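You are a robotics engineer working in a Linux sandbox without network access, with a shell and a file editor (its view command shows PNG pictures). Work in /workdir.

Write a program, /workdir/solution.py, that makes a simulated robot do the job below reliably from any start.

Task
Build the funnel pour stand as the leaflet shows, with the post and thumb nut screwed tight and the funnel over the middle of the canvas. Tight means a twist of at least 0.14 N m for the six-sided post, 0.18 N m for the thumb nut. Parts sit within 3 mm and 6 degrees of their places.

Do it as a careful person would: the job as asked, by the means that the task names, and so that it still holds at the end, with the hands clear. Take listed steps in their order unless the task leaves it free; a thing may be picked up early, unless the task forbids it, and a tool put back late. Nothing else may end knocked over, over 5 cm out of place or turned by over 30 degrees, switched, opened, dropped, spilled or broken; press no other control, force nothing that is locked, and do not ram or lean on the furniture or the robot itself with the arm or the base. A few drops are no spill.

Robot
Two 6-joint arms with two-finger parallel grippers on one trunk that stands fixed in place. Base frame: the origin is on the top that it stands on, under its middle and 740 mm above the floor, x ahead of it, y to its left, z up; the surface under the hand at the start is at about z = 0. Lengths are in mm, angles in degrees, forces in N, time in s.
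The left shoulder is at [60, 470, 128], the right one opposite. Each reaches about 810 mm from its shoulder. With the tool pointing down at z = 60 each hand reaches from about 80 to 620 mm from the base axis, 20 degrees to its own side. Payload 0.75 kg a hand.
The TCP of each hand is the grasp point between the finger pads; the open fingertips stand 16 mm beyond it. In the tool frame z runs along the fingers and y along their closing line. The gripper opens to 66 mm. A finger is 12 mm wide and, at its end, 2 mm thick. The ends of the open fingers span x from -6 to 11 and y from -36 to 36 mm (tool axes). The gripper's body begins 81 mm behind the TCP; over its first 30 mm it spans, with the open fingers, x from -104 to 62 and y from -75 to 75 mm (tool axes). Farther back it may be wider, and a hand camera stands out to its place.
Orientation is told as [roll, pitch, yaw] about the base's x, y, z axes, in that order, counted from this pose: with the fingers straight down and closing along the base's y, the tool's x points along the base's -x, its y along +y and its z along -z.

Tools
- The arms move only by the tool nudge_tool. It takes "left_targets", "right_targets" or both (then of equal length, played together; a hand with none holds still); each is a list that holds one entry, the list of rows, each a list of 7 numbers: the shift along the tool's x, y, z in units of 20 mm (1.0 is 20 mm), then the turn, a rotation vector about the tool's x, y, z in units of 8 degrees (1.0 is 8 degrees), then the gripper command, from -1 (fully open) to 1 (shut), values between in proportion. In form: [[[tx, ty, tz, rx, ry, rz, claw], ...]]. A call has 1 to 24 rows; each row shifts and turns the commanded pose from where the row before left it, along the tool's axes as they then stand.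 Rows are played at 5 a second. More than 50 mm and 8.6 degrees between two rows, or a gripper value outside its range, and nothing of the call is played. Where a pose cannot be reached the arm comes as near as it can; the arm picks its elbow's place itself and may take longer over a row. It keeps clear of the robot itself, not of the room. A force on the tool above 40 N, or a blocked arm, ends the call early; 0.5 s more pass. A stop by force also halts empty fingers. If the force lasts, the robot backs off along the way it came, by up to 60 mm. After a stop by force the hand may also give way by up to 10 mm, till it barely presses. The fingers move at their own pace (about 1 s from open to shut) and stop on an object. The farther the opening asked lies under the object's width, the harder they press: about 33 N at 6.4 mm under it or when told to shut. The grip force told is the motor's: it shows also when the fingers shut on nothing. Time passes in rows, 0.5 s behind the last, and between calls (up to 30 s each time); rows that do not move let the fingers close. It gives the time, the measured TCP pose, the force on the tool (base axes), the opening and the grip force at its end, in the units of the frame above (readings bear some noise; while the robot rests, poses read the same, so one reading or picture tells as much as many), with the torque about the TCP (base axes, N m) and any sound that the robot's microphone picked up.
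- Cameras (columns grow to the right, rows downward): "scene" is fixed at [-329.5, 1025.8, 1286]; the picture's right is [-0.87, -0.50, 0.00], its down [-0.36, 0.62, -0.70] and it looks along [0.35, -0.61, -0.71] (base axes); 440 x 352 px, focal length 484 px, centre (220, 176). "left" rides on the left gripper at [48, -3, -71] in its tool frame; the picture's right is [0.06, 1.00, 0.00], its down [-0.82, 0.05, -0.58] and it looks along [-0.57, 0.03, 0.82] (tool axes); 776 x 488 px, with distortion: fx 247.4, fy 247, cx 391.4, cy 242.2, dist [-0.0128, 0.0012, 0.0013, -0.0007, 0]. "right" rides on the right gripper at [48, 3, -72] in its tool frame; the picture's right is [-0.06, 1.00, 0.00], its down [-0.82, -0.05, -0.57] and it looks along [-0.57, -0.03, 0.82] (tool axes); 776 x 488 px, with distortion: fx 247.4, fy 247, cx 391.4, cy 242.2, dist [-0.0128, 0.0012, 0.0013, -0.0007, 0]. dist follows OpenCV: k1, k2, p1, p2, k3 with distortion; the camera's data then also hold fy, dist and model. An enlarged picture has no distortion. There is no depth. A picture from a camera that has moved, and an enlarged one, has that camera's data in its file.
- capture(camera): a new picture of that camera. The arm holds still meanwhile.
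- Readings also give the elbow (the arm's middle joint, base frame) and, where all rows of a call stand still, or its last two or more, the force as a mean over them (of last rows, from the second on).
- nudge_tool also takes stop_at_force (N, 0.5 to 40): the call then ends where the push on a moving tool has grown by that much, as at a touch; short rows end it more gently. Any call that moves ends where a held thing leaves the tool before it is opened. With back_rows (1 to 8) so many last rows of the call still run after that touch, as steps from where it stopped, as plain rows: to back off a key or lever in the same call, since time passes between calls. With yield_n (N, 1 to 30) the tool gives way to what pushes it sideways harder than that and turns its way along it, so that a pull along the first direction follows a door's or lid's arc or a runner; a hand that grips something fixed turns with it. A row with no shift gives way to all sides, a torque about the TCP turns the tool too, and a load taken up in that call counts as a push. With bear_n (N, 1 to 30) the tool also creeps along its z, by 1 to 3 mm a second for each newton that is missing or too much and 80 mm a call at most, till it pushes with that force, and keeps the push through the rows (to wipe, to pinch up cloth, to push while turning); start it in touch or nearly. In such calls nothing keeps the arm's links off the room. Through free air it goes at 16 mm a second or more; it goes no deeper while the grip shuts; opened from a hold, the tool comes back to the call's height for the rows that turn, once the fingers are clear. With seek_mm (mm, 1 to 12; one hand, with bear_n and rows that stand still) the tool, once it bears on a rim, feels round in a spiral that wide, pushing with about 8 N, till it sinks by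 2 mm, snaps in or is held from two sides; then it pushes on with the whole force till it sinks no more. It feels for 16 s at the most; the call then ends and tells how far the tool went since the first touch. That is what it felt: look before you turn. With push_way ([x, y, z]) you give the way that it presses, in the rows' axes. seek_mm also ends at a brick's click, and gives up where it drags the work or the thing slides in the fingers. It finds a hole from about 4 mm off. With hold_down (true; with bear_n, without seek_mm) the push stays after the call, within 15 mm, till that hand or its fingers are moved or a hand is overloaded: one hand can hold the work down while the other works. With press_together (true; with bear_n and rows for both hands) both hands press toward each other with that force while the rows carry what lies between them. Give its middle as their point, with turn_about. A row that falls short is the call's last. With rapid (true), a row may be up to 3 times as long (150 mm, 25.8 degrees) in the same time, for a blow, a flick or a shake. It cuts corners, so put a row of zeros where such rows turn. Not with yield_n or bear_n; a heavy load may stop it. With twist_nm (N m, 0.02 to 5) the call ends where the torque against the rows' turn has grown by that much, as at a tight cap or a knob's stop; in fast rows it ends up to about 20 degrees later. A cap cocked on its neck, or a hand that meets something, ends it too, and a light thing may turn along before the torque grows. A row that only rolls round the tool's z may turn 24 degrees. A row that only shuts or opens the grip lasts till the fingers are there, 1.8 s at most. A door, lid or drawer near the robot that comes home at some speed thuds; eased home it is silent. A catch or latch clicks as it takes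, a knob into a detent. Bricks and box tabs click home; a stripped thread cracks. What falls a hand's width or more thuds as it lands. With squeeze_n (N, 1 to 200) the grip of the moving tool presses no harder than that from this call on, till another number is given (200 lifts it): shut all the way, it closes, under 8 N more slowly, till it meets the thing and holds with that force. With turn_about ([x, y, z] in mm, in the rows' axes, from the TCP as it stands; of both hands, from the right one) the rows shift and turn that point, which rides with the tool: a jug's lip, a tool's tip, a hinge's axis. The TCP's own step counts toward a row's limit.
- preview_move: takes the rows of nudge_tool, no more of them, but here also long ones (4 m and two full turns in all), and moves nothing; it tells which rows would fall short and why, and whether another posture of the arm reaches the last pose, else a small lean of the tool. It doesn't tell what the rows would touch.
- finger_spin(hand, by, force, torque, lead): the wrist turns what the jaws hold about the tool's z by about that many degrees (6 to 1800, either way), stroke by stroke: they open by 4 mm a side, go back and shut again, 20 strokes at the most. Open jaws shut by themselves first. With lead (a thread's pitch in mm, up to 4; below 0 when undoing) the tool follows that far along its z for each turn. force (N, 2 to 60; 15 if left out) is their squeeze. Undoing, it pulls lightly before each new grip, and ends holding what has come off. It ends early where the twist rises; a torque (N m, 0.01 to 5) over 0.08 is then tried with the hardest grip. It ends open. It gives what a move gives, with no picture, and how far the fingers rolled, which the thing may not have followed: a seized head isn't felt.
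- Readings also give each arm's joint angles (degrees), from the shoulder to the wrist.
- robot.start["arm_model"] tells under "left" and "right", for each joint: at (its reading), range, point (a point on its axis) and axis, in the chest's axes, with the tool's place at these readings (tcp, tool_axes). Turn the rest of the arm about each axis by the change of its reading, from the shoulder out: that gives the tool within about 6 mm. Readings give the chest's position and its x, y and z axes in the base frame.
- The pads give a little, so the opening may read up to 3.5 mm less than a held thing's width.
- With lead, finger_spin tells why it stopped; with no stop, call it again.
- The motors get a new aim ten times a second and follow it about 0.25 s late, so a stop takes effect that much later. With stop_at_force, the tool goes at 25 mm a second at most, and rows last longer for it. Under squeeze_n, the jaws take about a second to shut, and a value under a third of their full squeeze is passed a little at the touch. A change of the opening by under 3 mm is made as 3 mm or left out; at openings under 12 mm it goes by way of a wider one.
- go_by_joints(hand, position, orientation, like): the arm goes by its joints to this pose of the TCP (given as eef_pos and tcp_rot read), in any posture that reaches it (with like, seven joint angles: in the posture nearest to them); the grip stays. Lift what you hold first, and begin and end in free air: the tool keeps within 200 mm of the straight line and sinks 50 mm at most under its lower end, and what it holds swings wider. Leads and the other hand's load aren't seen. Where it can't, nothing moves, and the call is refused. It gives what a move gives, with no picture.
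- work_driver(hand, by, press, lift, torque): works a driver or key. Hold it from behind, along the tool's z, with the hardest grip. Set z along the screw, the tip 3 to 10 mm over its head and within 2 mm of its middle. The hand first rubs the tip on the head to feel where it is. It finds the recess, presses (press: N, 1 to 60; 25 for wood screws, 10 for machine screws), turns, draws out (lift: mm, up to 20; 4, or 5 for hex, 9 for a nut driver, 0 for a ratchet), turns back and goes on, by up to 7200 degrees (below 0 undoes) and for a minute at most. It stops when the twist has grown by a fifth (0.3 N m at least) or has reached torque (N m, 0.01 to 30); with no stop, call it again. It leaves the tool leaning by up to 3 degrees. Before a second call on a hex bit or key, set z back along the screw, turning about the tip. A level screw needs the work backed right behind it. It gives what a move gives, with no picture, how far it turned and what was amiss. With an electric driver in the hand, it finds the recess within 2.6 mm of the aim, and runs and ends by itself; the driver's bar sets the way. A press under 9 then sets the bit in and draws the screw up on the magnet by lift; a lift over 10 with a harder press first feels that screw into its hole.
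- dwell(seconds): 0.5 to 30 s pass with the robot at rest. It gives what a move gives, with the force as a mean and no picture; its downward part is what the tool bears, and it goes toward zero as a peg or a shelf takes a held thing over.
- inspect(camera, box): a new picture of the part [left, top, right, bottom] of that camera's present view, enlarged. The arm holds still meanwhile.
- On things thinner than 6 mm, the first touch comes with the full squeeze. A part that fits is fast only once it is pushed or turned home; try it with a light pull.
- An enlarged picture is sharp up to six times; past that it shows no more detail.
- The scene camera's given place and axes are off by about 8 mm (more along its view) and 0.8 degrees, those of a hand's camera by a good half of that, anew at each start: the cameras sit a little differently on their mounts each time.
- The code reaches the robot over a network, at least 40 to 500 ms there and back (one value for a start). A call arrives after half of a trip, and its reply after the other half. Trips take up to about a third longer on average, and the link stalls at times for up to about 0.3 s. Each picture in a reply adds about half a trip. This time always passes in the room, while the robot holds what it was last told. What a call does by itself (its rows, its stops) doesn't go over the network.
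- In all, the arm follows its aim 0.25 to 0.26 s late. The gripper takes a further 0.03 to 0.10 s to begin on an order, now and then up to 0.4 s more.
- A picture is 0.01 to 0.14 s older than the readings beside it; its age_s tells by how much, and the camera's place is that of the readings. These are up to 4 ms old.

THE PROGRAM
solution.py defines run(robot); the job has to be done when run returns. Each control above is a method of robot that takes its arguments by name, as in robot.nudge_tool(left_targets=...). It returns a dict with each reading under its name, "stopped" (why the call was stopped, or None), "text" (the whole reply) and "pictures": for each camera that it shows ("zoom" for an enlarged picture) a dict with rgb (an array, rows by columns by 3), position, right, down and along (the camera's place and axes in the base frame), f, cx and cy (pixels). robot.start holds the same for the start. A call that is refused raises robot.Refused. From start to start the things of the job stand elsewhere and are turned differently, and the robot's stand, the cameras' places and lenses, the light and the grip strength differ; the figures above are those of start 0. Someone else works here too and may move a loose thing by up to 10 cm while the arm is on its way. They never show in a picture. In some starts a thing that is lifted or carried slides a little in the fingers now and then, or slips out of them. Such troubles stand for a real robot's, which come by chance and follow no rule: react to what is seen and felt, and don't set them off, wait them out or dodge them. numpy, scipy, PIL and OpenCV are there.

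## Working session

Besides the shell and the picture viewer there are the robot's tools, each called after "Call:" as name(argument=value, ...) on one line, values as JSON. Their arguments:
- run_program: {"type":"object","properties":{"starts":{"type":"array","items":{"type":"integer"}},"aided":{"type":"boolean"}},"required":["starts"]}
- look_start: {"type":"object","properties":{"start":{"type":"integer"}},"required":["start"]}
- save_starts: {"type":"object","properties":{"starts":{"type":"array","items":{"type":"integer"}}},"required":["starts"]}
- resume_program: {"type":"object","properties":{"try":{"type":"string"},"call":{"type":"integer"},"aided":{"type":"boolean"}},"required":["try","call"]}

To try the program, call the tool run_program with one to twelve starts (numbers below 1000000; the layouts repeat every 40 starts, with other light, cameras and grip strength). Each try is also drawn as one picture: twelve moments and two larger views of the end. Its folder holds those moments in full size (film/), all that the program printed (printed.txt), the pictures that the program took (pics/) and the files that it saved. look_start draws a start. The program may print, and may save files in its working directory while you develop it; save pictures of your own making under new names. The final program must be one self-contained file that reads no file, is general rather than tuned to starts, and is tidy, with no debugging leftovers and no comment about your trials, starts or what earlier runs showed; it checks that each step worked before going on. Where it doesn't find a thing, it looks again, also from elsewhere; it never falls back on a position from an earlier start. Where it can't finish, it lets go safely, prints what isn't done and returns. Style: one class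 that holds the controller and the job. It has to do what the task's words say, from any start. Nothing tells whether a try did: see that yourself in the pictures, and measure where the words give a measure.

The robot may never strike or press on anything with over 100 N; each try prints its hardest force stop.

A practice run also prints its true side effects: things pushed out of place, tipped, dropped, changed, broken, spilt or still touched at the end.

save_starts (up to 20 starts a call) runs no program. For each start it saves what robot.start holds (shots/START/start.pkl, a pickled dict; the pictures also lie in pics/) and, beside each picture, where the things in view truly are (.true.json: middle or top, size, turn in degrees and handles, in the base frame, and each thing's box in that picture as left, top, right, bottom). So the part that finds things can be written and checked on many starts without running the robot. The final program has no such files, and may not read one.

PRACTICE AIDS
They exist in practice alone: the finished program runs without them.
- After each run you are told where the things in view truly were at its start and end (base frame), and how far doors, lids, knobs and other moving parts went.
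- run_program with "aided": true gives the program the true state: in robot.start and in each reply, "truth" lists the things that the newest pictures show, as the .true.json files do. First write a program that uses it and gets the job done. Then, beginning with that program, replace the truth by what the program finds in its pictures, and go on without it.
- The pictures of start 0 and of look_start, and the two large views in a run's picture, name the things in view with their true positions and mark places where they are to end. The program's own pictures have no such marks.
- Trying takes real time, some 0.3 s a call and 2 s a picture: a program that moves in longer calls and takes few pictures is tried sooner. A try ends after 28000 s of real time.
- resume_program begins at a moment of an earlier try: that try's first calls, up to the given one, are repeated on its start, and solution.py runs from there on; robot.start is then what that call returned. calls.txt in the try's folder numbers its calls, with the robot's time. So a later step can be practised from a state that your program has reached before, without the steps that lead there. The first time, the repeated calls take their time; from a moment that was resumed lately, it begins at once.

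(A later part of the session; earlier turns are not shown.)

```bash
cd /workdir; wc -l src/*.py; cat src/m_control.py
```

```text
  214 src/a_geometry.py
  110 src/b_shapes.py
   99 src/c_parts.py
  175 src/d_vision.py
  193 src/e_find.py
  353 src/f_plan.py
  691 src/m_control.py
 1835 total


# ---------------------------------------------------------------- the controller and the job

PARTS = ["canvas", "funnel", "ring arm", "divider", "nut", "sleeve"] + 4 * ["riser"]
# What a part is put on, the point of that which it aims at, and the part's pose from there in the pan's axes.
SEATS = {"canvas": ("pan", MIDDLE, shift(30 * Z)), "post": ("pan", STUD, np.eye(4)),
         "sleeve": ("post", 151 * Z, shift(-83 * Z)), "ring arm": ("post", 151 * Z, shift(-33 * Z) @ turn(Z, -82)),
         "nut": ("post", 151 * Z, shift(-13 * Z)), "funnel": ("ring arm", 105 * X, shift(-42 * Z)),
         "divider": ("funnel", 74 * Z, shift(-21 * Z))}
SURVEY = [(0, 0, 0, 0, 420), (-110, -20, 10, -20, 340), (-80, 0, 110, -10, 330), (30, 20, 70, 0, 340),
          (110, 10, -10, 20, 360), (0, -20, -100, 15, 350), (70, -170, -60, 15, 340), (-40, -230, -120, 20, 350),
          (-20, -240, -10, 5, 340)]
LEAD = np.array([9, 4, 4, 3, 3, 3])


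class Setback(Exception):
    """A step went wrong. It may be tried again from a fresh look."""


def check(good, trouble):
    if not good:
        raise Setback(trouble)
    return good


class FunnelStand:
    def __init__(self, robot):
        self.robot = robot
        self.left, self.right = self.arms = [make_arm(robot.start, hand) for hand in ("left", "right")]
        self.fixtures, self.parts, self.pan = [], [], None
        self.cloths = np.zeros((0, 3))
        self.note(robot.start)

    # ------------------------------------------------------------ what is where

    def things(self, *but):
        """Everything known on the table, but for these and for what the hands hold."""
        but = [*but, *(arm.held for arm in self.arms)]
        return [thing for thing in [*self.fixtures, self.pan, *self.parts] if thing and all(thing is not b for b in but)]

    def blockers(self, *but):
        held = [arm.held for arm in self.arms if arm.held and all(arm.held is not b for b in but)]
        return [thing for thing in self.things(*but) if thing.name != "board"] + held

    def scene(self, *but):
        return make_scene(self.things(*but), np.vstack([self.cloths, ROBOT]))

    def named(self, name):
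        return next(thing for thing in [*self.fixtures, self.pan, *self.parts] if thing.name == name)

    def arm_for(self, point):
        return min(self.arms, key=lambda arm: length(arm.shoulder - point))

    def over(self, base):
        """A board or the pan, and the things on it."""
        into, size = inverse(base.pose), base.shape.corners.max(0)
        return [thing for thing in self.things() if (abs(apply(into, middle_of(thing))) < size)[:2].all()]

    def carry(self, base, pose):
        """Takes a board or the pan to have that pose, and the things on it to have gone along."""
        move = pose @ inverse(base.pose)
        for thing in self.over(base):
            thing.pose = pose if thing is base else move @ thing.pose

    # ------------------------------------------------------------ moving

    def note(self, reply):
        self.reading = reply
        for arm in self.arms:
            arm.q = told_joints(arm, read_pose(reply, arm.hand))
            arm.gap = reply[arm.hand + "_finger_gap"]
            arm.tool = true_tool(arm, arm.q)
            if arm.held:
                arm.held.pose = arm.tool @ arm.grip

    def send(self, arm, moves, **options):
        """Plays the rows; tells why the robot stopped short, if it did."""
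        rows = [[*(move[:3] / 20).tolist(), *(move[3:] / 8).tolist(), float(arm.claw)] for move in moves]
        self.note(self.robot.nudge_tool(**{arm.hand + "_targets": [rows]}, **options))
        stopped = self.reading["stopped"]
        if stopped:
            arm.play = -joint_slack(arm, arm.q)[0]
        if arm.held and ("left the tool" in str(stopped) or arm.gap < arm.width - 8):
            name, arm.held = arm.held.name, None
            raise Setback(f"the {name} slipped from the fingers")
        return stopped

    def follow(self, arm, path, touching=False):
        """Leads the joints through a list of angles, ahead of them by their sag and by the play of their friction."""
        path = np.vstack([arm.q, path])
        sag, most = joint_slack(arm, path)
        plays = [arm.play]
        for step, limit in zip(np.diff(path, axis=0), most[1:]):
            play, way = np.clip(plays[-1], -limit, limit), np.sign(step)
            plays.append(play + (way * limit - play) * ramp(abs(step), 0, 0.08))
        poses = told_tool(arm, path + plays + sag)
        moves = []
        for move in inverse(poses[:-1]) @ poses[1:]:
            count = 1 + int(max(length(move[:3, 3]) / 48, length(twist_of(move)[3:]) / 8.3))
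            parts = np.array([motion(twist_of(move) * k / count) for k in range(count + 1)])
            moves += [twist_of(part) for part in inverse(parts[:-1]) @ parts[1:]]
        for first in range(0, len(moves), 24):
            stopped = self.send(arm, moves[first:first + 24])
            if stopped:
                check(touching, f"the {arm.hand} arm was stopped: {stopped}")
                return
        arm.play = path[-1] + plays[-1] - arm.q
        if not touching:
            sliding = way * (arm.q - path[max(0, len(path) - 4)]) > 0.1
            arm.play = np.where(sliding, way * limit, np.clip(arm.play, -limit, limit))

    def glide(self, arm, goal, stride=12, touching=False):
        """Moves the tool in a straight line, by about that many mm a row."""
        move = twist_of(inverse(arm.tool) @ goal)
        count = 2 + int(max(length(move[:3]) / stride, length(move[3:]) / min(stride, 6)))
        path = joints_for(arm, np.array([between(arm.tool, goal, (k + 1) / count) for k in range(count)]))
        check(abs(np.diff([arm.q, *path], axis=0)).max() < 40 and leeway(arm, path[-1]) > -4, "a pose is out of reach")
        self.follow(arm, path, touching)

    def settle(self, arm, goal, within=0.8):
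        for _ in range(4):
            if length(twist_of(inverse(arm.tool) @ goal) * [1, 1, 0.5, 0.8, 0.8, 0.5]) < within:
                break
            self.glide(arm, goal)

    def sweep(self, arm, corners):
        """Moves the joints together, from one set of angles to the next."""
        path, pace = [arm.q], (18, 5) if arm.held else (30, 6.5)
        for corner in corners:
            poses = told_tool(arm, np.linspace(path[-1], corner, 21))
            moves = np.array([twist_of(move) for move in inverse(poses[:-1]) @ poses[1:]])
            count = 1 + int(20 * (length(moves.reshape(-1, 2, 3)) / pace).max())
            path += [*np.linspace(path[-1], corner, count + 1)[1:], corner]
        self.follow(arm, path[1:])

    def travel(self, arm, goal):
        """Goes to a pose in free air by a way that is clear, the other arm having made room."""
        for other in self.arms:
            if other is not arm:
                self.park(other)
        arm.parked = False
        self.sweep(arm, check(route(arm, self.scene(), goal), "there is no free way"))

    def park(self, arm):
        if not arm.parked:
            self.sweep(arm, check(route(arm, self.scene(), tool_pose((200, arm.side * 350, 260))), "there is no free way"))
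            arm.parked = True

    def set_gap(self, arm, gap, squeeze=200):
        if arm.claw != 1 - gap / 33:
            arm.claw = 1 - gap / 33
            self.send(arm, np.zeros((2, 6)), squeeze_n=squeeze)

    def back_off(self, arm, by=45):
        """Draws the hand back along its fingers, as far as the arm reaches."""
        self.glide(arm, within_reach(arm, arm.tool @ shift(-by * Z), 0), 8)

    def release(self, arm, gap):
        arm.held = None
        self.glide(arm, arm.tool)
        self.set_gap(arm, gap)
        self.back_off(arm)

    def roll(self, arm, degrees, **options):
        """Turns the wrist alone; tells why it stopped short, if it did."""
        count = int(np.clip(abs(degrees) / 5, 1, 24))
        return self.send(arm, count * [np.r_[0, 0, 0, 0, 0, degrees / count]], **options)

    # ------------------------------------------------------------ looking

    def look(self, arm, thing=None, below=0):
        """The hand's picture and, if a thing is given, an enlarged one of it, or of its hub and so much under that."""
        self.note(self.robot.dwell(seconds=0.5))
        views = [make_view(self.robot.capture(camera=arm.hand)["pictures"][arm.hand], arm, self.reading)]
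        if thing:
            corners = thing.shape.corners[length(thing.shape.corners[:, :2]) < (35 if below else np.inf)]
            margins = np.vstack([14 * STAR, 12 * STAR - below * Z])
            pixels = project(views[0], apply(thing.pose, corners)[:, None] + margins).reshape(-1, 2)
            box = np.clip([pixels.min(0), pixels.max(0)], 0, views[0].size).round().astype(int)
            if 8 < np.ptp(box, axis=0).min() and np.ptp(box, axis=0).max() < 420:
                reply = self.robot.inspect(camera=arm.hand, box=box.ravel().tolist())
                views.append(make_view(reply["pictures"]["zoom"], arm, self.reading))
        return views

    def look_round(self, point, distance, count, thing=None):
        """Pictures of a place from several sides."""
        arm, views = self.arm_for(point), []
        for _ in range(count):
            eyes = [view.eye for view in views[::-1]]
            self.travel(arm, plan_sight(arm, self.scene(), self.blockers(thing), point, distance, eyes))
            self.set_gap(arm, OPEN)
            views += self.look(arm, thing)
        return views

    def scan(self, arm):
        """Looks over the arm's side of the table, and learns the arm's errors from the board that lies there."""
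        board, views = make_thing("board", shift((330, arm.side * 265, 0))), []
        set_errors(arm, np.zeros(18))
        arm.parked = False
        for x, y, yaw, lean, distance in SURVEY:
            tool = sight(arm, board.pose[:3, 3] + (x, arm.side * y, 0), arm.side * yaw, lean, distance)
            self.sweep(arm, [joints_for(arm, within_reach(arm, tool))])
            views += self.look(arm)
            arm.tint = find_tint(views)
            if len(views) == 1:
                board.pose = find_flat("board", views, [], [(180, 500), sorted(arm.side * np.array([100, 450]))])
            calibrate([arm], [board], views, (40, 30, 20, 10, 6) if len(views) < 5 else (15, 6))
            self.note(self.reading)
        self.sweep(arm, [joints_for(arm, tool_pose((200, arm.side * 350, 260)))])
        return board, views

    def survey(self):
        """Finds out how the arms truly stand, and where everything is."""
        self.fixtures, self.parts, self.pan = [], [], None
        self.park(self.left)
        (funnel_board, views), (riser_board, more) = self.scan(self.right), self.scan(self.left)
        views, boards = views + more, [funnel_board, riser_board]
        centre = (funnel_board.pose + riser_board.pose)[:2, 3] / 2
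        tray = make_thing("tray", find_flat("tray", views, [], centre[:, None] + [(-150, 120), (-70, 70)]))
        calibrate(self.arms, [*boards, tray], views, (25, 15, 10, 6, 4, 3, 2, 1.5, 1.5))
        self.note(self.reading)
        check(min(support(mark, views, [])[0] for mark in (*boards, tray)) > 0.45, "the boards and the pan aren't found")
        near = best_views(views, middle_of(tray), [])
        self.pan = make_thing("pan", max(tray.pose @ turn(Z, steps(0, 270, 90)),
                                         key=lambda pose: support(make_thing("pegs", pose), near, [])[0]))
        self.pan_yaw = heading(self.pan.pose[:3, 0])
        leaflets = [make_thing("leaflet", shift([*centre + (270, y), 0])) for y in steps(-60, 60, 30)]
        for leaflet in leaflets:
            fit(leaflet, views, [], FLAT, 25)
        leaflet = max(leaflets, key=lambda leaflet: sum(support(leaflet, views, [])))
        self.fixtures = [*boards, leaflet, make_thing("block", riser_board.pose @ shift((-40, 0, 6))),
                         make_thing("holder", funnel_board.pose @ shift((75, 60, 6))),
                         make_thing("peg", funnel_board.pose @ shift((90, -22, 6))),
                         make_thing("peg", funnel_board.pose @ shift((90, -80, 6)))]
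        self.cloths = find_cloths(views)
        homes = [riser_board if name in ("riser", "canvas") else funnel_board for name in PARTS]
        loose = [make_thing(name, home.pose @ shift(-300 * Z), SEATS.get(name)) for name, home in zip(PARTS, homes)]
        self.parts = [*loose, make_thing("post", self.fixtures[-1].pose, SEATS["post"])]
        for part, home in zip(loose, homes):
            own = [view for view in views if view.arm is self.arm_for(middle_of(home))]
            if not self.detect(part, own, middle_of(home), 220, 0.3):
                self.search(part)

    def detect(self, part, views, point, radius, least=0.42, poses=()):
        """Looks for the part in these views, within that radius of the point; tells whether it is found."""
        blockers, area = self.blockers(part), point[:2, None] + [-radius, radius]
        masks = blockers + [make_thing("cover", self.pan.pose)] * (part.name in ("riser", "canvas", "post"))
        seated = radius > 50 and part.seat and self.named(part.seat[0]).built
        poses = [*poses, self.entry_of(part)] if seated else poses
        levels = [0] + [48] * any(other.name == "canvas" and other.built for other in self.parts)
        levels += [140] if seated and part.name == "divider" else []
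        spots = [spot for level in levels for spot in likely_spots(part.name, views, masks, area, level, 1 + (radius > 50) * 2)]
        found = find(part.name, views, blockers, spots, poses)
        if found and found.score[0] > least:
            part.pose = tidied(found)
            return True
        return False

    def search(self, part):
        """Looks for a part that isn't where it was: first near there, then all over the table."""
        part.built = False
        last = np.clip(middle_of(part), (180, -420, 15), (430, 420, 15))
        for point in [last, *sorted(grid((200, 400), (-380, -130, 130, 380), [15]).reshape(-1, 3), key=lambda p: length(p - last))]:
            if self.detect(part, self.look_round(point, 280, 3), point, 190):
                return
        raise Setback(f"the {part.name} isn't to be found")

    def study(self, part):
        """Measures a part's pose from two sides, and follows up any neighbour that has moved."""
        for _ in range(3):
            views = self.look_round(middle_of(part), 130 + 1.3 * part.shape.radius, 2, part)
            if length(middle_of(part)[:2] - self.pan.pose[:2, 3]) < 120:
                self.track_pan(views)
            if self.detect(part, views, middle_of(part), 25, poses=[part.pose]):
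                break
            if not self.detect(part, views, middle_of(part), 130):
< truncated lines 287-402 >
....glide(arm, shift((mouth + 8) * Z) @ goal, 3)
        for _ in range(3):
            level = height() if self.feel_down(arm, goal, mouth - 4) else -3
            while level > -3 and height() < level + 5:
                level = min(level, height()) - 12 if height() > 14 else -3
                self.glide(arm, shift(level * Z) @ goal, 3, touching=True)
            if height() < min(4.5, mouth / 2):
                return True
            if arm.held.seat[0] not in ("pan", "post"):
                break
            before = height()
            self.send(arm, np.zeros((3, 6)), bear_n=6, seek_mm=3, push_way=(-arm.tool[2, :3]).tolist())
            miss = (arm.tool - goal)[:3, 3] * [1, 1, 0]
            if height() > before - 1.5 or length(miss) > 5:
                break
            goal = shift(miss) @ goal
        return False

    def insert(self, arm, part, place):
        """Brings the held part over its seat, takes aim there and lowers it, a little aside if it doesn't go."""
        grip = GRIPS[part.name]
        for aside in 1.2 * np.array([0 * X, 0 * X, X, -X, Y, -Y]):
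            hover = shift((grip.mouth + 18) * Z) @ tool_at_seat(place, arm.grip, self.entry_of(part), grip.period)
            if length(twist_of(inverse(arm.tool) @ hover)) > 20:
                self.travel(arm, hover)
            self.settle(arm, hover, 3)
            views = self.look(arm, part, 30)
            self.measure_grip(arm, views[-1:])
            self.track_base(part, views)
            goal = shift(aside) @ tool_at_seat(place, arm.grip, self.entry_of(part), grip.period)
            check(strain(arm, goal) + crowding(self.scene(), grip.wide, goal) < np.inf, f"the {part.name} is held askew")
            if self.lower(arm, goal, grip.mouth):
                return
            self.glide(arm, shift((goal[2, 3] + grip.mouth + 12 - arm.tool[2, 3]) * Z) @ arm.tool, 5)
        raise Setback(f"the {part.name} won't go on")

    def set_down(self, arm, rest, place):
        """Leaves the held part at a resting pose on the table."""
        part, grip = arm.held, GRIPS[arm.held.name]
        self.travel(arm, shift(20 * Z) @ tool_at_seat(place, arm.grip, rest, grip.period))
        self.measure_grip(arm, self.look(arm, part)[-1:])
        self.glide(arm, shift(-2 * Z) @ tool_at_seat(place, arm.grip, rest, grip.period), 3, touching=True)
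        self.release(arm, grip.wide)

    def shove(self, plan, pinch, rise=0):
        """Pushes something with the fingers, or pinches it, raises it so much and draws it along; tells how the hand moved.

        The joints are soft, so their aim runs ahead of them till they follow.
        """
        arm, goal = check(plan, "there is no room for the hand").arm, plan.move @ plan.tool
        self.travel(arm, plan.tool @ BACK)
        self.set_gap(arm, plan.gap)
        self.settle(arm, plan.tool @ shift(-20 * Z), 1.2)
        self.glide(arm, plan.tool, 6)
        self.settle(arm, plan.tool, 1.5)
        if pinch:
            self.set_gap(arm, 0, pinch)
        start, way = arm.tool, (goal - arm.tool)[:2, 3]
        target, aim = joints_for(arm, shift(rise * Z) @ goal), joints_for(arm, shift(3 * rise * Z) @ start)
        for _ in range(14):
            rest = dot((goal - arm.tool)[:2, 3], unit(way))
            if rest < 0.5 + length(way) / 25:
                break
            ahead = arm.q + np.clip(aim - arm.q + (target - arm.q) * min(0.8, 22 / rest), -LEAD, LEAD)
            self.follow(arm, np.linspace(aim, ahead, 5), touching=True)
            aim = arm.q if self.reading["stopped"] else ahead
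        move = shift((arm.tool - start)[:3, 3] * [1, 1, 0])
        self.release(arm, plan.gap)
        return move

    def free_hands(self):
        """Sets down what the hands hold, and draws them back."""
        for arm in self.arms:
            if arm.held:
                self.lift(arm)
                rest, place = check(plan_put_aside(arm, self.scene()), "there is no room to put the part down")
                self.set_down(arm, rest, place)
            elif not arm.parked:
                self.release(arm, min(arm.gap + 14, OPEN))

    def recover(self):
        """After a setback: frees the hands, and makes sure of the pan."""
        self.free_hands()
        if self.pan:
            self.study_pan()
        if self.pan and self.pan.built:
            self.place_pan(30)

    # ------------------------------------------------------------ the steps of the job

    def place_pan(self, slack=8):
        """Slides the pan to where both arms can work on it."""
        for _ in range(6):
            goal = plan_pan_place(self.left, self.right, self.pan, self.things(*self.over(self.pan)), self.pan_yaw)
            way = length(twist_of(inverse(self.pan.pose) @ goal) * [1, 1, 0, 0, 0, 2])
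            if way < slack:
                break
            plan = plan_drag(self.arms, self.scene(self.pan), self.pan, between(self.pan.pose, goal, min(1, 90 / way)))
            self.carry(self.pan, self.shove(plan, 200, 3) @ self.pan.pose)
            self.study_pan()
        self.pan.built = True

    def on_seat(self, part):
        """Whether the part sits where it belongs; a threaded one anywhere along its thread."""
        miss = inverse(self.seat_of(part)) @ part.pose
        high = 2 + (THREADS[part.name].travel + GRIPS[part.name].mouth / 2 if part.name in THREADS else 1.5)
        turned = abs(wrap(heading(miss[:3, 0]), 90)) if part.name == "divider" else 0
        return length(miss[:2, 3]) < 6 and -4 < miss[2, 3] < high and angle(miss[:3, 2], Z) < 7 and turned < 4

    def install(self, part):
        """Moves a part onto its seat, by way of a new grasp if need be."""
        for _ in range(6):
            self.study(part)
            part.built = self.on_seat(part)
            if part.built:
                return
            seat = self.entry_of(part)
            plan = check(plan_move(self.arms, self.scene(part), part, seat), f"the {part.name} can't be grasped")
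            self.pick(plan.arm, part, plan.grasp)
            if plan.seat is not seat:
                self.set_down(plan.arm, plan.seat, plan.place)
                continue
            self.insert(plan.arm, part, plan.place)
            if part.name in THREADS and lean_of(plan.arm.tool) < 4:
                self.roll(plan.arm, 140 - plan.arm.q[5], twist_nm=THREADS[part.name].twist)
            self.release(plan.arm, GRIPS[part.name].wide)
        raise Setback(f"the {part.name} doesn't stay on its seat")

    def install_riser(self, pin):
        """Puts on the pin the riser that is easiest to get at."""
        def room(riser):
            return self.scene(riser).tree.query(middle_of(riser) + 15 * Z)[0]

        loose = [part for part in self.parts if part.name == "riser" and not part.built]
        riser = max(loose, key=lambda riser: room(riser) + 1000 * (riser.seat is not None))
        riser.seat = "pan", pin, np.eye(4)
        self.install(riser)

    def move_canvas(self, canvas):
        """Pinches the canvas at an edge, and lays it on the risers, its far edge first."""
        block = self.named("block")
        props = apply(block.pose, block.shape.corners)
        plan = check(plan_canvas(self.left, self.scene(canvas), canvas.pose, props, self.seat_of(canvas)),
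                     "the canvas can't be grasped")
        arm, (_, tilt) = plan.arm, plan.pick
        self.travel(arm, shift(-4 * Z) @ canvas_stances(canvas.pose, plan.grasp, props, tilt)[0] @ BACK)
        self.set_gap(arm, OPEN)
        self.confirm(arm, canvas)
        under, holding = canvas_stances(canvas.pose, plan.grasp, props, tilt)
        self.settle(arm, shift(-4 * Z) @ under @ shift(-35 * Z), 1.5)
        self.glide(arm, shift(-4 * Z) @ under, 6)
        self.glide(arm, between(under, holding, 0.5), 4, touching=True)
        self.take_hold(arm, canvas, 17)
        arm.grip = inverse(plan.grasp)
        self.glide(arm, shift(25 * Z) @ holding, 5)
        arm.width = arm.gap

        spin, tilt = inverse(self.seat_of(canvas)) @ plan.place[0], plan.place[1]

        def stances():
            seat = self.seat_of(canvas)
            short = shift(-8 * unit((seat @ spin @ plan.grasp)[:3, 2]))
            return canvas_stances(short @ seat @ spin, inverse(arm.grip), riser_tops(short @ seat), tilt)

        self.travel(arm, shift(22 * Z) @ stances()[1])
        views = self.look(arm)
        self.measure_grip(arm, views)
        under, holding = stances()
        self.settle(arm, shift(10 * Z) @ holding, 1.2)
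        self.glide(arm, holding, 3, touching=True)
        arm.held = None
        self.set_gap(arm, OPEN)
        self.glide(arm, under, 3)
        self.glide(arm, shift(-5 * Z) @ under, 3)
        self.back_off(arm)
        canvas.pose = self.seat_of(canvas)

    def install_canvas(self, slack=1.5):
        """Lays the canvas on the risers, and nudges it till it is centred and square."""
        canvas = self.named("canvas")
        for _ in range(10):
            self.study(canvas)
            seat = self.seat_of(canvas)
            seat = seat @ turn(Z, 180 * round(heading((inverse(seat) @ canvas.pose)[:3, 0]) / 180))
            miss = twist_of(inverse(seat) @ canvas.pose)
            canvas.built = length(miss[:2]) < 30 and abs(miss[2]) < 4
            if not canvas.built:
                self.move_canvas(canvas)
            elif length(miss[:2]) < slack and abs(miss[5]) < 1.3 * slack:
                return
            else:
                plan = plan_push(self.arms, self.scene(canvas), canvas, seat)
                self.shove(plan, 0)
                way = unit(plan.move[:3, 3])
                canvas.pose = shift(way * dot((seat - canvas.pose)[:3, 3], way)) @ canvas.pose
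        raise Setback("the canvas won't come to its place")

    def tighten(self, part):
        """Screws a part down stroke by stroke, till the twist stops the wrist twice over."""
        thread, grip = THREADS[part.name], GRIPS[part.name]
        home = self.seat_of(part)
        above = np.clip(part.pose[2, 3] - home[2, 3], 0, thread.travel)
        tools = frame(turn(Z, heading(part.pose[:3, 0]) + np.arange(0, 360, thread.flats))[:, :3, :3], home[:3, 3]) @ grip.plain
        arm = min(self.arms, key=lambda arm: length(arm.shoulder - home[:3, 3]) - 25 * (arm is self.right))
        tool = tools[abs(joints_for(arm, tools)[:, 5] + 125).argmin()]
        self.travel(arm, within_reach(arm, shift((above + 25) * Z) @ tool, 0))
        self.set_gap(arm, grip.wide)
        for _ in range(int(2 * 360 * thread.travel / thread.pitch / thread.stroke)):
            self.settle(arm, shift(above * Z) @ tool)
            self.set_gap(arm, 0)
            check(abs(arm.gap - grip.width) < 6, f"the fingers missed the {part.name}")
            start = arm.q[5]
            if self.roll(arm, thread.stroke, twist_nm=thread.twist):
                self.glide(arm, arm.tool)
                if self.roll(arm, 40, twist_nm=thread.twist):
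                    part.pose = frame(turn(Z, heading(arm.tool[:3, 0]))[:3, :3], home[:3, 3])
                    self.release(arm, grip.wide)
                    return
            self.set_gap(arm, grip.wide)
            above = max(above - (arm.q[5] - start) / 360 * thread.pitch, 0)
            self.roll(arm, -thread.flats * round((arm.q[5] + 125) / thread.flats))
            tool = frame(turn(Z, heading(arm.tool[:3, 0]) + 180)[:3, :3], home[:3, 3]) @ grip.plain
        raise Setback(f"the {part.name} doesn't come tight")

    def screw_on(self, part):
        self.install(part)
        self.tighten(part)
        self.study(part)
        check(abs((part.pose - self.seat_of(part))[2, 3]) < 2.5, f"the {part.name} isn't down")

    def ring_offset(self, part):
        """By how much the ring arm, or the funnel in it, is turned anticlockwise from over the canvas's middle."""
        self.study(part)
        centre = apply(part.pose, 45 * Z if part.name == "funnel" else 105 * X)
        return wrap(heading(apply(inverse(self.pan.pose), centre) - STUD) + 90)

    def centre_ring(self, part, slack):
        """Turns the ring arm till its ring, or the funnel in it, is over the canvas's middle.

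        A clockwise turn keeps the nut tight. After one the other way, tightening the nut drags the arm back a bit.
        """
        ring = self.named("ring arm")
        riders = [thing for thing in map(self.named, ("ring arm", "funnel", "divider")) if thing.built]
        for _ in range(6):
            offset = self.ring_offset(part)
            if abs(offset) < slack:
                return
            ring.pose = frame((self.pan.pose @ turn(Z, offset - 90))[:3, :3], ring.pose[:3, 3])
            move = turn_about(ring.pose[:3, 3], Z, 8 * (offset < 0) - offset)
            self.shove(plan_ring_turn(self.arms, self.scene(*riders), ring.pose, 5 if part is ring else 20, move), 15)
            for rider in riders:
                rider.pose = move @ rider.pose
            self.tighten(self.named("nut"))
        raise Setback("the ring arm won't come over the canvas's middle")

    def look_over(self):
        """A last check of what can shift, and the mending of it."""
        self.centre_ring(self.named("funnel"), 1)
        self.install(self.named("divider"))
        self.install_canvas(2.5)

    def withdraw(self):
        check(not any(arm.held for arm in self.arms), "a hand isn't free")
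        for arm in self.arms:
            self.park(arm)

    def persist(self, step, mend):
        """Tries a step several times, mending things in between; tells whether it succeeded."""
        for attempt in range(8):
            try:
                if attempt:
                    mend()
                step()
                return True
            except (Setback, self.robot.Refused) as trouble:
                print("Setback:", trouble)
        return False

    def build(self):
        part = self.named
        todo = [("finding the parts", self.survey), ("placing the pan", self.place_pan),
                *((f"riser {k + 1}", lambda k=k: self.install_riser(PINS[k])) for k in range(4)),
                ("the canvas", self.install_canvas),
                ("the post", lambda: self.screw_on(part("post"))),
                ("the sleeve", lambda: self.install(part("sleeve"))),
                ("the ring arm", lambda: self.install(part("ring arm"))),
                ("the thumb nut", lambda: self.screw_on(part("nut"))),
                ("the ring arm's turn", lambda: self.centre_ring(part("ring arm"), 0.7)),
                ("the funnel", lambda: self.install(part("funnel"))),
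                ("the divider", lambda: self.install(part("divider"))),
                ("the last check", self.look_over)]
        while todo and self.persist(todo[0][1], self.recover):
            todo.pop(0)
        self.persist(self.withdraw, self.free_hands)
        print("Not done: " + ", ".join(what for what, _ in todo) if todo else "The stand is built.")


def run(robot):
    FunnelStand(robot).build()
```

```bash
cd /workdir; cat src/f_plan.py
```

```text
# ---------------------------------------------------------------- room to move

BODY = np.array([[(-20, 20), (-75, 75), (-107, -81)], [(-32, 32), (-75, 75), (-109, -104)],
                 [(-35, 20), (-22, 22), (-140, -95)], [(-110, -35), (-22, 22), (-148, -103)],
                 [(40, 66), (-20, 20), (-104, -71)], [(-35, 35), (-35, 35), (-235, -140)]], float)
BODY_POINTS = np.vstack([grid(*(np.linspace(*ends, 4) for ends in box)).reshape(-1, 3) for box in BODY])
FINGER_PLANES = np.unique(ConvexHull(FINGER.corners).equations.round(5), axis=0)
ROBOT = np.vstack([skin_points(rod(radius, 0, height), 12) + (x, y, 0) for x, y, radius, height in
                   ((0, 0, 58, 110), (-25, 0, 40, 260), (60, 470, 75, 190), (60, -470, 75, 190))])
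BACK = shift(-45 * Z)
PINCH = 12


def make_scene(things, points):
    """What the hand has to keep clear of: the things that lie flat as a ground, all else as points."""
    flats = [thing for thing in things if thing.name in ("board", "pan")]
    points = np.vstack([points] + [apply(thing.pose, thing.skin[thing.skin[:, 2] > FLOOR + 1] if thing.name == "pan"
                                         else thing.skin) for thing in things if thing.name != "board"])
    return Record(flats=flats, points=points, tree=cKDTree(points))


def ground(scene, points):
    """The height of the table, the board or the pan's floor under each point."""
    height = np.zeros(len(points))
    for flat in scene.flats:
        over = (abs(apply(inverse(flat.pose), points)) < flat.shape.corners.max(0) + 2)[:, :2].all(1)
        height = np.maximum(height, over * min(flat.shape.corners[:, 2].max(), FLOOR))
    return height


def hand_distance(points, tool, gap):
    """How near the hand comes to the points, up to 25 mm."""
    points = apply(inverse(tool), points)
    points = points[(abs(points - (-22, 0, -110)) < (113, 100, 152)).all(1)]
    body = points[points[:, 2] < -46]
    body = (abs(body[:, None] - BODY.mean(2)) - np.ptp(BODY, axis=2) / 2).max(2).min(initial=25)
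    points[:, 1] = abs(points[:, 1]) - gap / 2
    return min(body, (points @ FINGER_PLANES[:, :3].T + FINGER_PLANES[:, 3]).max(1).min(initial=25))


def clearance(scene, tool, gap):
    """How near the hand comes to the things around it, and to the ground."""
    finger = FINGER.corners + gap / 2 * Y
    corners = apply(tool, np.vstack([finger, finger * [1, -1, 1], BODY_POINTS]))
    corners = corners[corners[:, 2] < 40]
    return hand_distance(scene.points, tool, gap), (corners[:, 2] - ground(scene, corners)).min(initial=25)


def crowding(scene, gap, *tools, wanted=9):
    """The cost of too little room around the hand in any of these poses; infinite if it would touch."""
    cost = 0
    for tool in tools:
        beside, below = clearance(scene, tool, gap)
        if min(beside, below) < 1.2:
            return np.inf
        cost = max(cost, (3 * max(1 - beside / wanted, 0)) ** 2 + max(3 - below, 0) ** 2)
    return cost


def strain(arm, *tools):
    """The cost of coming near the arm's limits in any of these poses; infinite out of reach."""
    joints = joints_for(arm, np.array(np.broadcast_arrays(*tools)))
    spare = np.where(np.ptp(joints, axis=0).max(-1) < 90, leeway(arm, joints).min(0), -1)
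    return np.where(spare > 2, (np.maximum(18 - spare, 0) / 6) ** 2, np.inf)


def lean_of(tools):
    return angle(tools[..., :3, 2], -Z)


def cheapest(costs, extra):
    """The index at which the costs plus an extra cost, dearer to reckon, are least, and that sum."""
    best, least = None, np.inf
    for index in zip(*np.unravel_index(np.argsort(costs, axis=None), costs.shape)):
        if costs[index] >= least:
            break
        total = costs[index] + extra(*index)
        if total < least:
            best, least = index, total
    return best, least


def within_reach(arm, tool, spare=6):
    """The pose, drawn toward the shoulder as far as the stretched arm needs."""
    for _ in range(40):
        if joints_for(arm, tool)[2] - arm.crank + min(arm.offsets[2], 0) > 15 + spare:
            break
        tool = shift(8 * unit((arm.shoulder - tool[:3, 3]) * [1, 1, 0])) @ tool
    return tool


def route(arm, scene, goal):
    """Joint angles that lead to the goal by the lowest way that leaves room, else by the roomiest; None if all touch."""
    load = apply(arm.grip, arm.held.skin[::3]) if arm.held else np.zeros((0, 3))

    def room(tool):
        points = apply(tool, load)
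        return min(*clearance(scene, tool, arm.gap), scene.tree.query(points, distance_upper_bound=25)[0].min(initial=25),
                   (points[:, 2] - ground(scene, points)).min(initial=25))

    def climb(tool, height):
        rises = np.linspace(0, height - tool[2, 3], 2 + int(abs(height - tool[2, 3]) / 60))[1:]
        return [within_reach(arm, shift(rise * Z) @ tool) for rise in rises if rise > 0]

    best, most, ends = None, -np.inf, (room(arm.tool), room(goal))
    for height in (0, 80, 110, 140, 170, 200, 230, 260, 300, 350):
        stages = [*climb(arm.tool, height), *climb(goal, height)[::-1], goal]
        corners = np.clip([arm.q, *joints_for(arm, np.array(stages))], *(arm.limits + (3, -3)).T)
        tools = true_tool(arm, np.vstack([np.linspace(a, b, 2 + int((abs(b - a) * (5, 4, 3, 2, 2, 1)).max() / 10))
                                          for a, b in zip(corners, corners[1:])]))
        gone = [length(tools[:, :3, 3] - end[:3, 3]) + angle(tools[:, :3, 0], end[:3, 0]) / 2 for end in (arm.tool, goal)]
        wanted = np.minimum(18, np.minimum(ends[0] + gone[0] / 7, ends[1] + gone[1] / 7) - 2)
        rooms = np.array([room(tool) for tool in tools])
        spare = (rooms - wanted).min() - height / 500
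        if spare > most and (rooms > np.minimum(wanted - 2, 3)).all():
            best, most = list(corners[1:]), spare
        if most > -height / 500:
            break
    return best


# ---------------------------------------------------------------- choosing poses

def sight(arm, point, yaw, lean, distance):
    """The tool pose from which the hand's camera has the point in the clear part of its picture."""
    tool = tool_pose((0, 0, 0), yaw, lean, yaw)
    return shift(point - apply(tool, arm.mount[:3, 3] + distance * unit((-0.2, 0, 1)))) @ tool


def plan_sight(arm, scene, blockers, point, distance, eyes):
    """A pose near the present one that shows the point well, and from another side than these eyes did."""
    tools = np.array([sight(arm, point, yaw, lean, distance * more)
                      for yaw in steps(0, 330, 30) for lean in (-10, 10, 25, 40) for more in (1, 1.25)])
    joints, rays = joints_for(arm, tools), (tools @ arm.mount)[:, :3, 3] - point
    costs = strain(arm, tools) + abs(joints - arm.q).max(1) / 100 + length(rays) / 100 + (angle(rays, Z) / 40) ** 2
    for eye in eyes:
        costs += (np.maximum(45 - angle(rays, eye - point), 0) / 10) ** 2

    def extra(k):
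        hidden = ~in_sight(viewpoint(arm, joints[k], OPEN), point + 12 * STAR, blockers)
        return hidden.sum() + crowding(scene, OPEN, tools[k], wanted=25)

    best, _ = cheapest(costs, extra)
    return tools[best] if best else within_reach(arm, sight(arm, point, 0, 0, 400))


def plan_transfer(arm, scene, thing, seat, mouth):
    """The best grasp for moving a part onto a seat, and the tool's pose there; None if the arm can't."""
    grip = GRIPS[thing.name]
    picks, own = thing.pose @ grip.grasps, apply(thing.pose, thing.skin)
    costs = grip.costs + strain(arm, picks, picks @ BACK, shift(50 * Z) @ picks) + (lean_of(picks) / 40) ** 2
    usable = (costs < np.inf) & (lean_of(picks) < 80) & (abs(picks[:, 2, 1]) < 0.75)
    grasps, picks = grip.grasps[usable], picks[usable]
    places = seat @ turn(Z, np.arange(0, 360, grip.period or 15)) @ grasps[:, None]
    costs = (costs[usable, None] + strain(arm, places, shift((mouth + 18) * Z) @ places, places @ shift(-25 * Z))
             + (lean_of(places) / 35) ** 2)
    roll = joints_for(arm, places)[..., 5]
    costs += ((roll + 120) / 100) ** 2 if thing.name in THREADS and mouth else (roll / 200) ** 2

    @cache
    def taking(k):
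        if hand_distance(own, picks[k], grip.wide) < 2:
            return np.inf
        return crowding(scene, grip.wide, picks[k], picks[k] @ shift(-20 * Z)) + crowding(scene, OPEN, picks[k] @ BACK) / 2

    @cache
    def placing(*numbers):
        tool = np.reshape(numbers, (4, 4))
        return crowding(scene, grip.wide, tool, tool @ shift(-25 * Z), shift(mouth / 2 * Z) @ tool, shift(mouth * Z) @ tool,
                        wanted=6)

    best, cost = cheapest(costs, lambda k, n: taking(k) + (taking(k) < np.inf and placing(*places[k, n].round(3).flat)))
    return best and Record(arm=arm, grasp=grasps[best[0]], place=places[best], seat=seat, mouth=mouth, cost=cost)


def best_plan(plans):
    return min(filter(None, plans), key=lambda plan: plan.cost, default=None)


def free_spots(scene, near, radius, count):
    """Level places with room for a thing of that radius and for the hand, best near the given point."""
    spots = grid(steps(140, 470, 15), steps(-450, 450, 15), [0]).reshape(-1, 3)
    levels = np.array([ground(scene, spots + (radius + 5) * way) for way in turn(Z, steps(0, 315, 45))[:, :3, 0]])
    spots[:, 2] = levels[0]
    room = cKDTree(scene.points[:, :2]).query(spots[:, :2])[0] - radius
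    costs = length(spots - near) / 100 + (np.maximum(70 - room, 0) / 20) ** 2
    costs[(np.ptp(levels, axis=0) > 0) | (levels[0] >= FLOOR) | (room < 12)] = np.inf
    chosen = []
    while len(chosen) < count and costs.min() < np.inf:
        chosen.append(spots[costs.argmin()])
        costs[length(spots - chosen[-1]) < 70] = np.inf
    return chosen


def rests_at(thing, spot, arm):
    """Poses in which a part can be left at the spot: standing, or lying with its top toward the arm."""
    poses = [turn(Z, heading(arm.shoulder - spot) + yaw) @ turn(Y, tilt)
             for tilt in GRIPS[thing.name].rests for yaw in ((0, -70, 70) if tilt else (0,))]
    return [shift(spot - apply(pose, thing.shape.middle) * [1, 1, 0] - apply(pose, thing.shape.corners)[:, 2].min() * Z) @ pose
            for pose in poses]


def plan_move(arms, scene, thing, seat):
    """The best first move toward the seat: straight onto it, or to a rest where the part can be grasped anew."""
    mouth = GRIPS[thing.name].mouth
    best = best_plan(plan_transfer(arm, scene, thing, seat, mouth) for arm in arms)
    if best and best.cost < 12:
        return best
    for spot in free_spots(scene, middle_of(thing), thing.shape.radius, 5):
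        arm = min(arms, key=lambda arm: length(arm.shoulder - spot))
        for rest in rests_at(thing, spot, arm):
            first = plan_transfer(arm, scene, thing, rest, 0)
            then = first and best_plan(plan_transfer(other, scene, make_thing(thing.name, rest), seat, mouth) for other in arms)
            if then:
                first.cost += then.cost + 3
                best = best_plan([best, first])
        if best and best.cost < 18:
            break
    return best


def plan_put_aside(arm, scene):
    """A resting pose near by for the part that the arm holds, and the tool's pose there; None if there is none."""
    part, wide = arm.held, GRIPS[arm.held.name].wide
    for spot in free_spots(scene, middle_of(part), part.shape.radius, 8):
        rests = np.array([rest for yaw in steps(0, 330, 30) for rest in turn_about(spot, Z, yaw) @ rests_at(part, spot, arm)])
        rests = (rests[:, None] @ turn(Z, steps(0, 330, 30))).reshape(-1, 4, 4)
        places = rests @ inverse(arm.grip)
        best, _ = cheapest(strain(arm, places, places @ BACK) + (lean_of(places) / 20) ** 2,
                           lambda k: crowding(scene, wide, places[k], places[k] @ BACK))
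        if best:
            return rests[best], places[best]
    return None


def tool_at_seat(tool, grip, seat, period):
    """The pose, turned least from the tool's, at which a part held with that grip sits on the seat."""
    tool = swing((tool @ grip)[:3, 2], seat[:3, 2]) @ tool
    if period:
        tool = turn(seat[:3, 2], -wrap(heading((inverse(seat) @ tool @ grip)[:3, 0]), period)) @ tool
    return shift(seat[:3, 3] - (tool @ grip)[:3, 3]) @ tool


def canvas_stances(pose, grasp, props, tilt):
    """Two poses at a resting canvas: with the open lower finger at its edge, and holding it tilted on its farthest prop.

    The hand is too wide to lie level so near the table, so it always comes at a tilt.
    """
    way = unit(grasp[:3, 2] * [1, 1, 0])
    edge, prop = grasp[:3, 3] * [1, 1, 0] - PINCH * way, way * dot(apply(inverse(pose), props), way).max()
    return (pose @ turn_about(edge, np.cross(Z, way), tilt) @ shift((OPEN / 2 - 8) * Z) @ grasp,
            pose @ turn_about(prop, np.cross(Z, way), tilt) @ grasp)


def riser_tops(seat):
    return apply(seat @ shift(-MIDDLE), (PINS[:, None] + 11.5 * turn(Z, steps(0, 330, 30))[:, :3, 0]).reshape(-1, 3))


def plan_canvas(arm, scene, pose, props, seat):
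    """The best pinch for moving the canvas from its props onto the risers, and the tilts; None if the arm can't."""
    choices = grid(steps(0, 270, 90), steps(-30, 30, 10), steps(-40, 40, 10), (-90, 90)).reshape(-1, 4)
    side, skew, aside, roll = choices[(choices[:, 0] % 180 > 0) | (abs(choices[:, 2]) < 30)].T
    grasps = (turn(Z, side) @ shift(np.c_[np.where(side % 180, -50, -75), aside, np.full(len(side), 8)])
              @ turn(Z, skew) @ shift(PINCH * X) @ turn(Y, 90) @ turn(Z, roll))

    def stance(poses, grasp, props, tilts):
        options = [(pose, tilt) for pose in poses for tilt in tilts]
        under, holding = np.swapaxes([canvas_stances(pose, grasp, props, tilt) for pose, tilt in options], 0, 1)
        under = shift(-4 * Z) @ under
        costs = strain(arm, under, under @ BACK, holding, shift(40 * Z) @ holding) + [(tilt / 20) ** 2 for _, tilt in options]
        best, cost = cheapest(costs, lambda k: crowding(scene, OPEN, under[k], under[k] @ BACK) + crowding(scene, 16, holding[k]))
        return best and options[best[0]], cost

    @cache
    def ends(k):
        pick, cost = stance([pose], grasps[k], props, steps(15, 35, 5))
        place, more = stance([seat, seat @ turn(Z, 180)], grasps[k], riser_tops(seat), steps(15, 30, 5)) if pick else (None, 0)
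        return Record(arm=arm, grasp=grasps[k], pick=pick, place=place, cost=costs[k] + cost + more)

    costs = (skew / 15) ** 2 + (aside / 20) ** 2
    best, _ = cheapest(costs, lambda k: ends(k).cost - costs[k])
    return best and ends(best[0])


def plan_shove(arms, scene, tools, move, gap, costs=0):
    """The arm, and the one of these tool poses, from which the move (in the base frame) is easiest to make."""
    costs = costs + (lean_of(tools) / 25) ** 2 + [strain(arm, tools, tools @ BACK, move @ tools) for arm in arms]
    best, _ = cheapest(costs, lambda _, k: crowding(scene, gap, tools[k], tools[k] @ BACK, move @ tools[k]))
    return best and Record(arm=arms[best[0]], tool=tools[best[1]], move=move, gap=gap)


def pan_strain(left, right, poses):
    """How hard the pins, the stud and the canvas's middle are to work at, for each place of the pan."""
    def beyond(points, centre, limit, sign=1):
        places = (poses[..., None, :2, :2] @ np.atleast_2d(points)[:, :2, None])[..., 0] + poses[..., None, :2, 3]
        return np.maximum(sign * (length(places - centre[:2]) - limit), 0).max(-1)

    return ((beyond(STUD, right.shoulder, 485) / 15) ** 2 + (beyond(MIDDLE, right.shoulder, 525) / 30) ** 2
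            + (beyond(PINS, left.shoulder, 555) / 30) ** 2
            + (beyond(PINS, np.zeros(2), 155, -1) / 15) ** 2 + (beyond(STUD, np.zeros(2), 190, -1) / 10) ** 2)


def plan_pan_place(left, right, pan, things, yaw):
    """The place, on a free straight way and turned little from that yaw, at which both arms can do their work best."""
    low = np.vstack([ROBOT] + [apply(thing.pose, thing.skin) for thing in things])
    low = low[(low[:, 2] < 25) & (length(low - pan.pose[:3, 3]) < 420)]
    moves = grid(steps(-240, 60, 5), steps(-80, 80, 4), steps(-20, 20, 5)).reshape(-1, 3)
    poses = shift(moves * [1, 1, 0]) @ pan.pose @ turn(Z, moves[:, 2])

    def room(pose):
        return abs(apply(inverse(pose), low)[:, :2]).max(1).min() - 110

    def extra(k):
        way = length(moves[k] * [1, 1, 2])
        for share in (1, 0.5, 0.25, 0.75, 0.1):
            if room(between(pan.pose, poses[k], share)) < min(10, now + share * way / 8 - 1):
                return np.inf
        return 0

    now = room(pan.pose)
    costs = (pan_strain(left, right, poses) + length(moves * [1, 1, 4]) / 80 + 0.5 * moves.any(1)
             + np.maximum(abs(wrap(heading(poses[:, :3, 0]) - yaw)) - 20, 0) ** 2)
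    return poses[cheapest(costs, extra)[0]]


def plan_drag(arms, scene, pan, goal):
    """The best pinch on the rim for sliding the pan to the goal: where the force has to act, and pulling if it can."""
    side, along, spin, lean = grid(steps(0, 270, 90), steps(-90, 90, 10), (0, 180), steps(-30, 30, 15)).reshape(-1, 4).T
    tips = turn(Z, side) @ shift(np.c_[along, np.full(len(side), 108.5), 12.5 + abs(lean) / 12])
    tools, move = pan.pose @ tips @ turn(Z, spin) @ turn(Y, lean) @ DOWN @ shift(-13.5 * Z), goal @ inverse(pan.pose)
    twist, spots = twist_of(inverse(pan.pose) @ goal), tips[:, :2, 3]
    way = unit(twist[:2])
    aside = spots @ [way[1], -way[0]] - 85 ** 2 * twist[5] * RAD / max(length(twist[:2]), 5)
    costs = (aside / 15) ** 2 + 1.5 * (spots @ way < 0) + 99 * (length((move @ tools)[:, :2, 3]) < 145)
    return plan_shove(arms, scene, tools, move, 24, costs)


def plan_push(arms, scene, canvas, goal):
    """Two open fingertips against the side of the canvas that stands out most from the goal."""
    sides = turn(Z, steps(0, 270, 90)) @ shift([(75, 0, 0), (50, 0, 0)] * 2)
    gaps = np.array([apply(inverse(goal @ side), apply(canvas.pose @ side, [-30 * Y, 30 * Y]))[:, 0].max() for side in sides])
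    side, start = goal @ sides[gaps.argmax()], gaps.max() + 6
    tools = np.array([side @ shift((start + reach, 0, 22)) @ turn(Z, spin) @ DOWN for spin, reach in ((180, 7.2), (0, 11.6))])
    return plan_shove(arms, scene, tools, shift(-start * side[:3, 0]), 56, np.array([0, 1]))


def plan_ring_turn(arms, scene, pose, height, move):
    """A grip round the ring arm's ring, or round the funnel at that height in it, for making the move."""
    spin, lean = grid((0, 180), steps(-30, 30, 15)).reshape(-1, 2).T
    tools = pose @ shift((105, 0, height)) @ turn(Z, spin) @ turn(Y, lean) @ DOWN @ shift(-12 * Z)
    return plan_shove(arms, scene, tools, move, OPEN)
```

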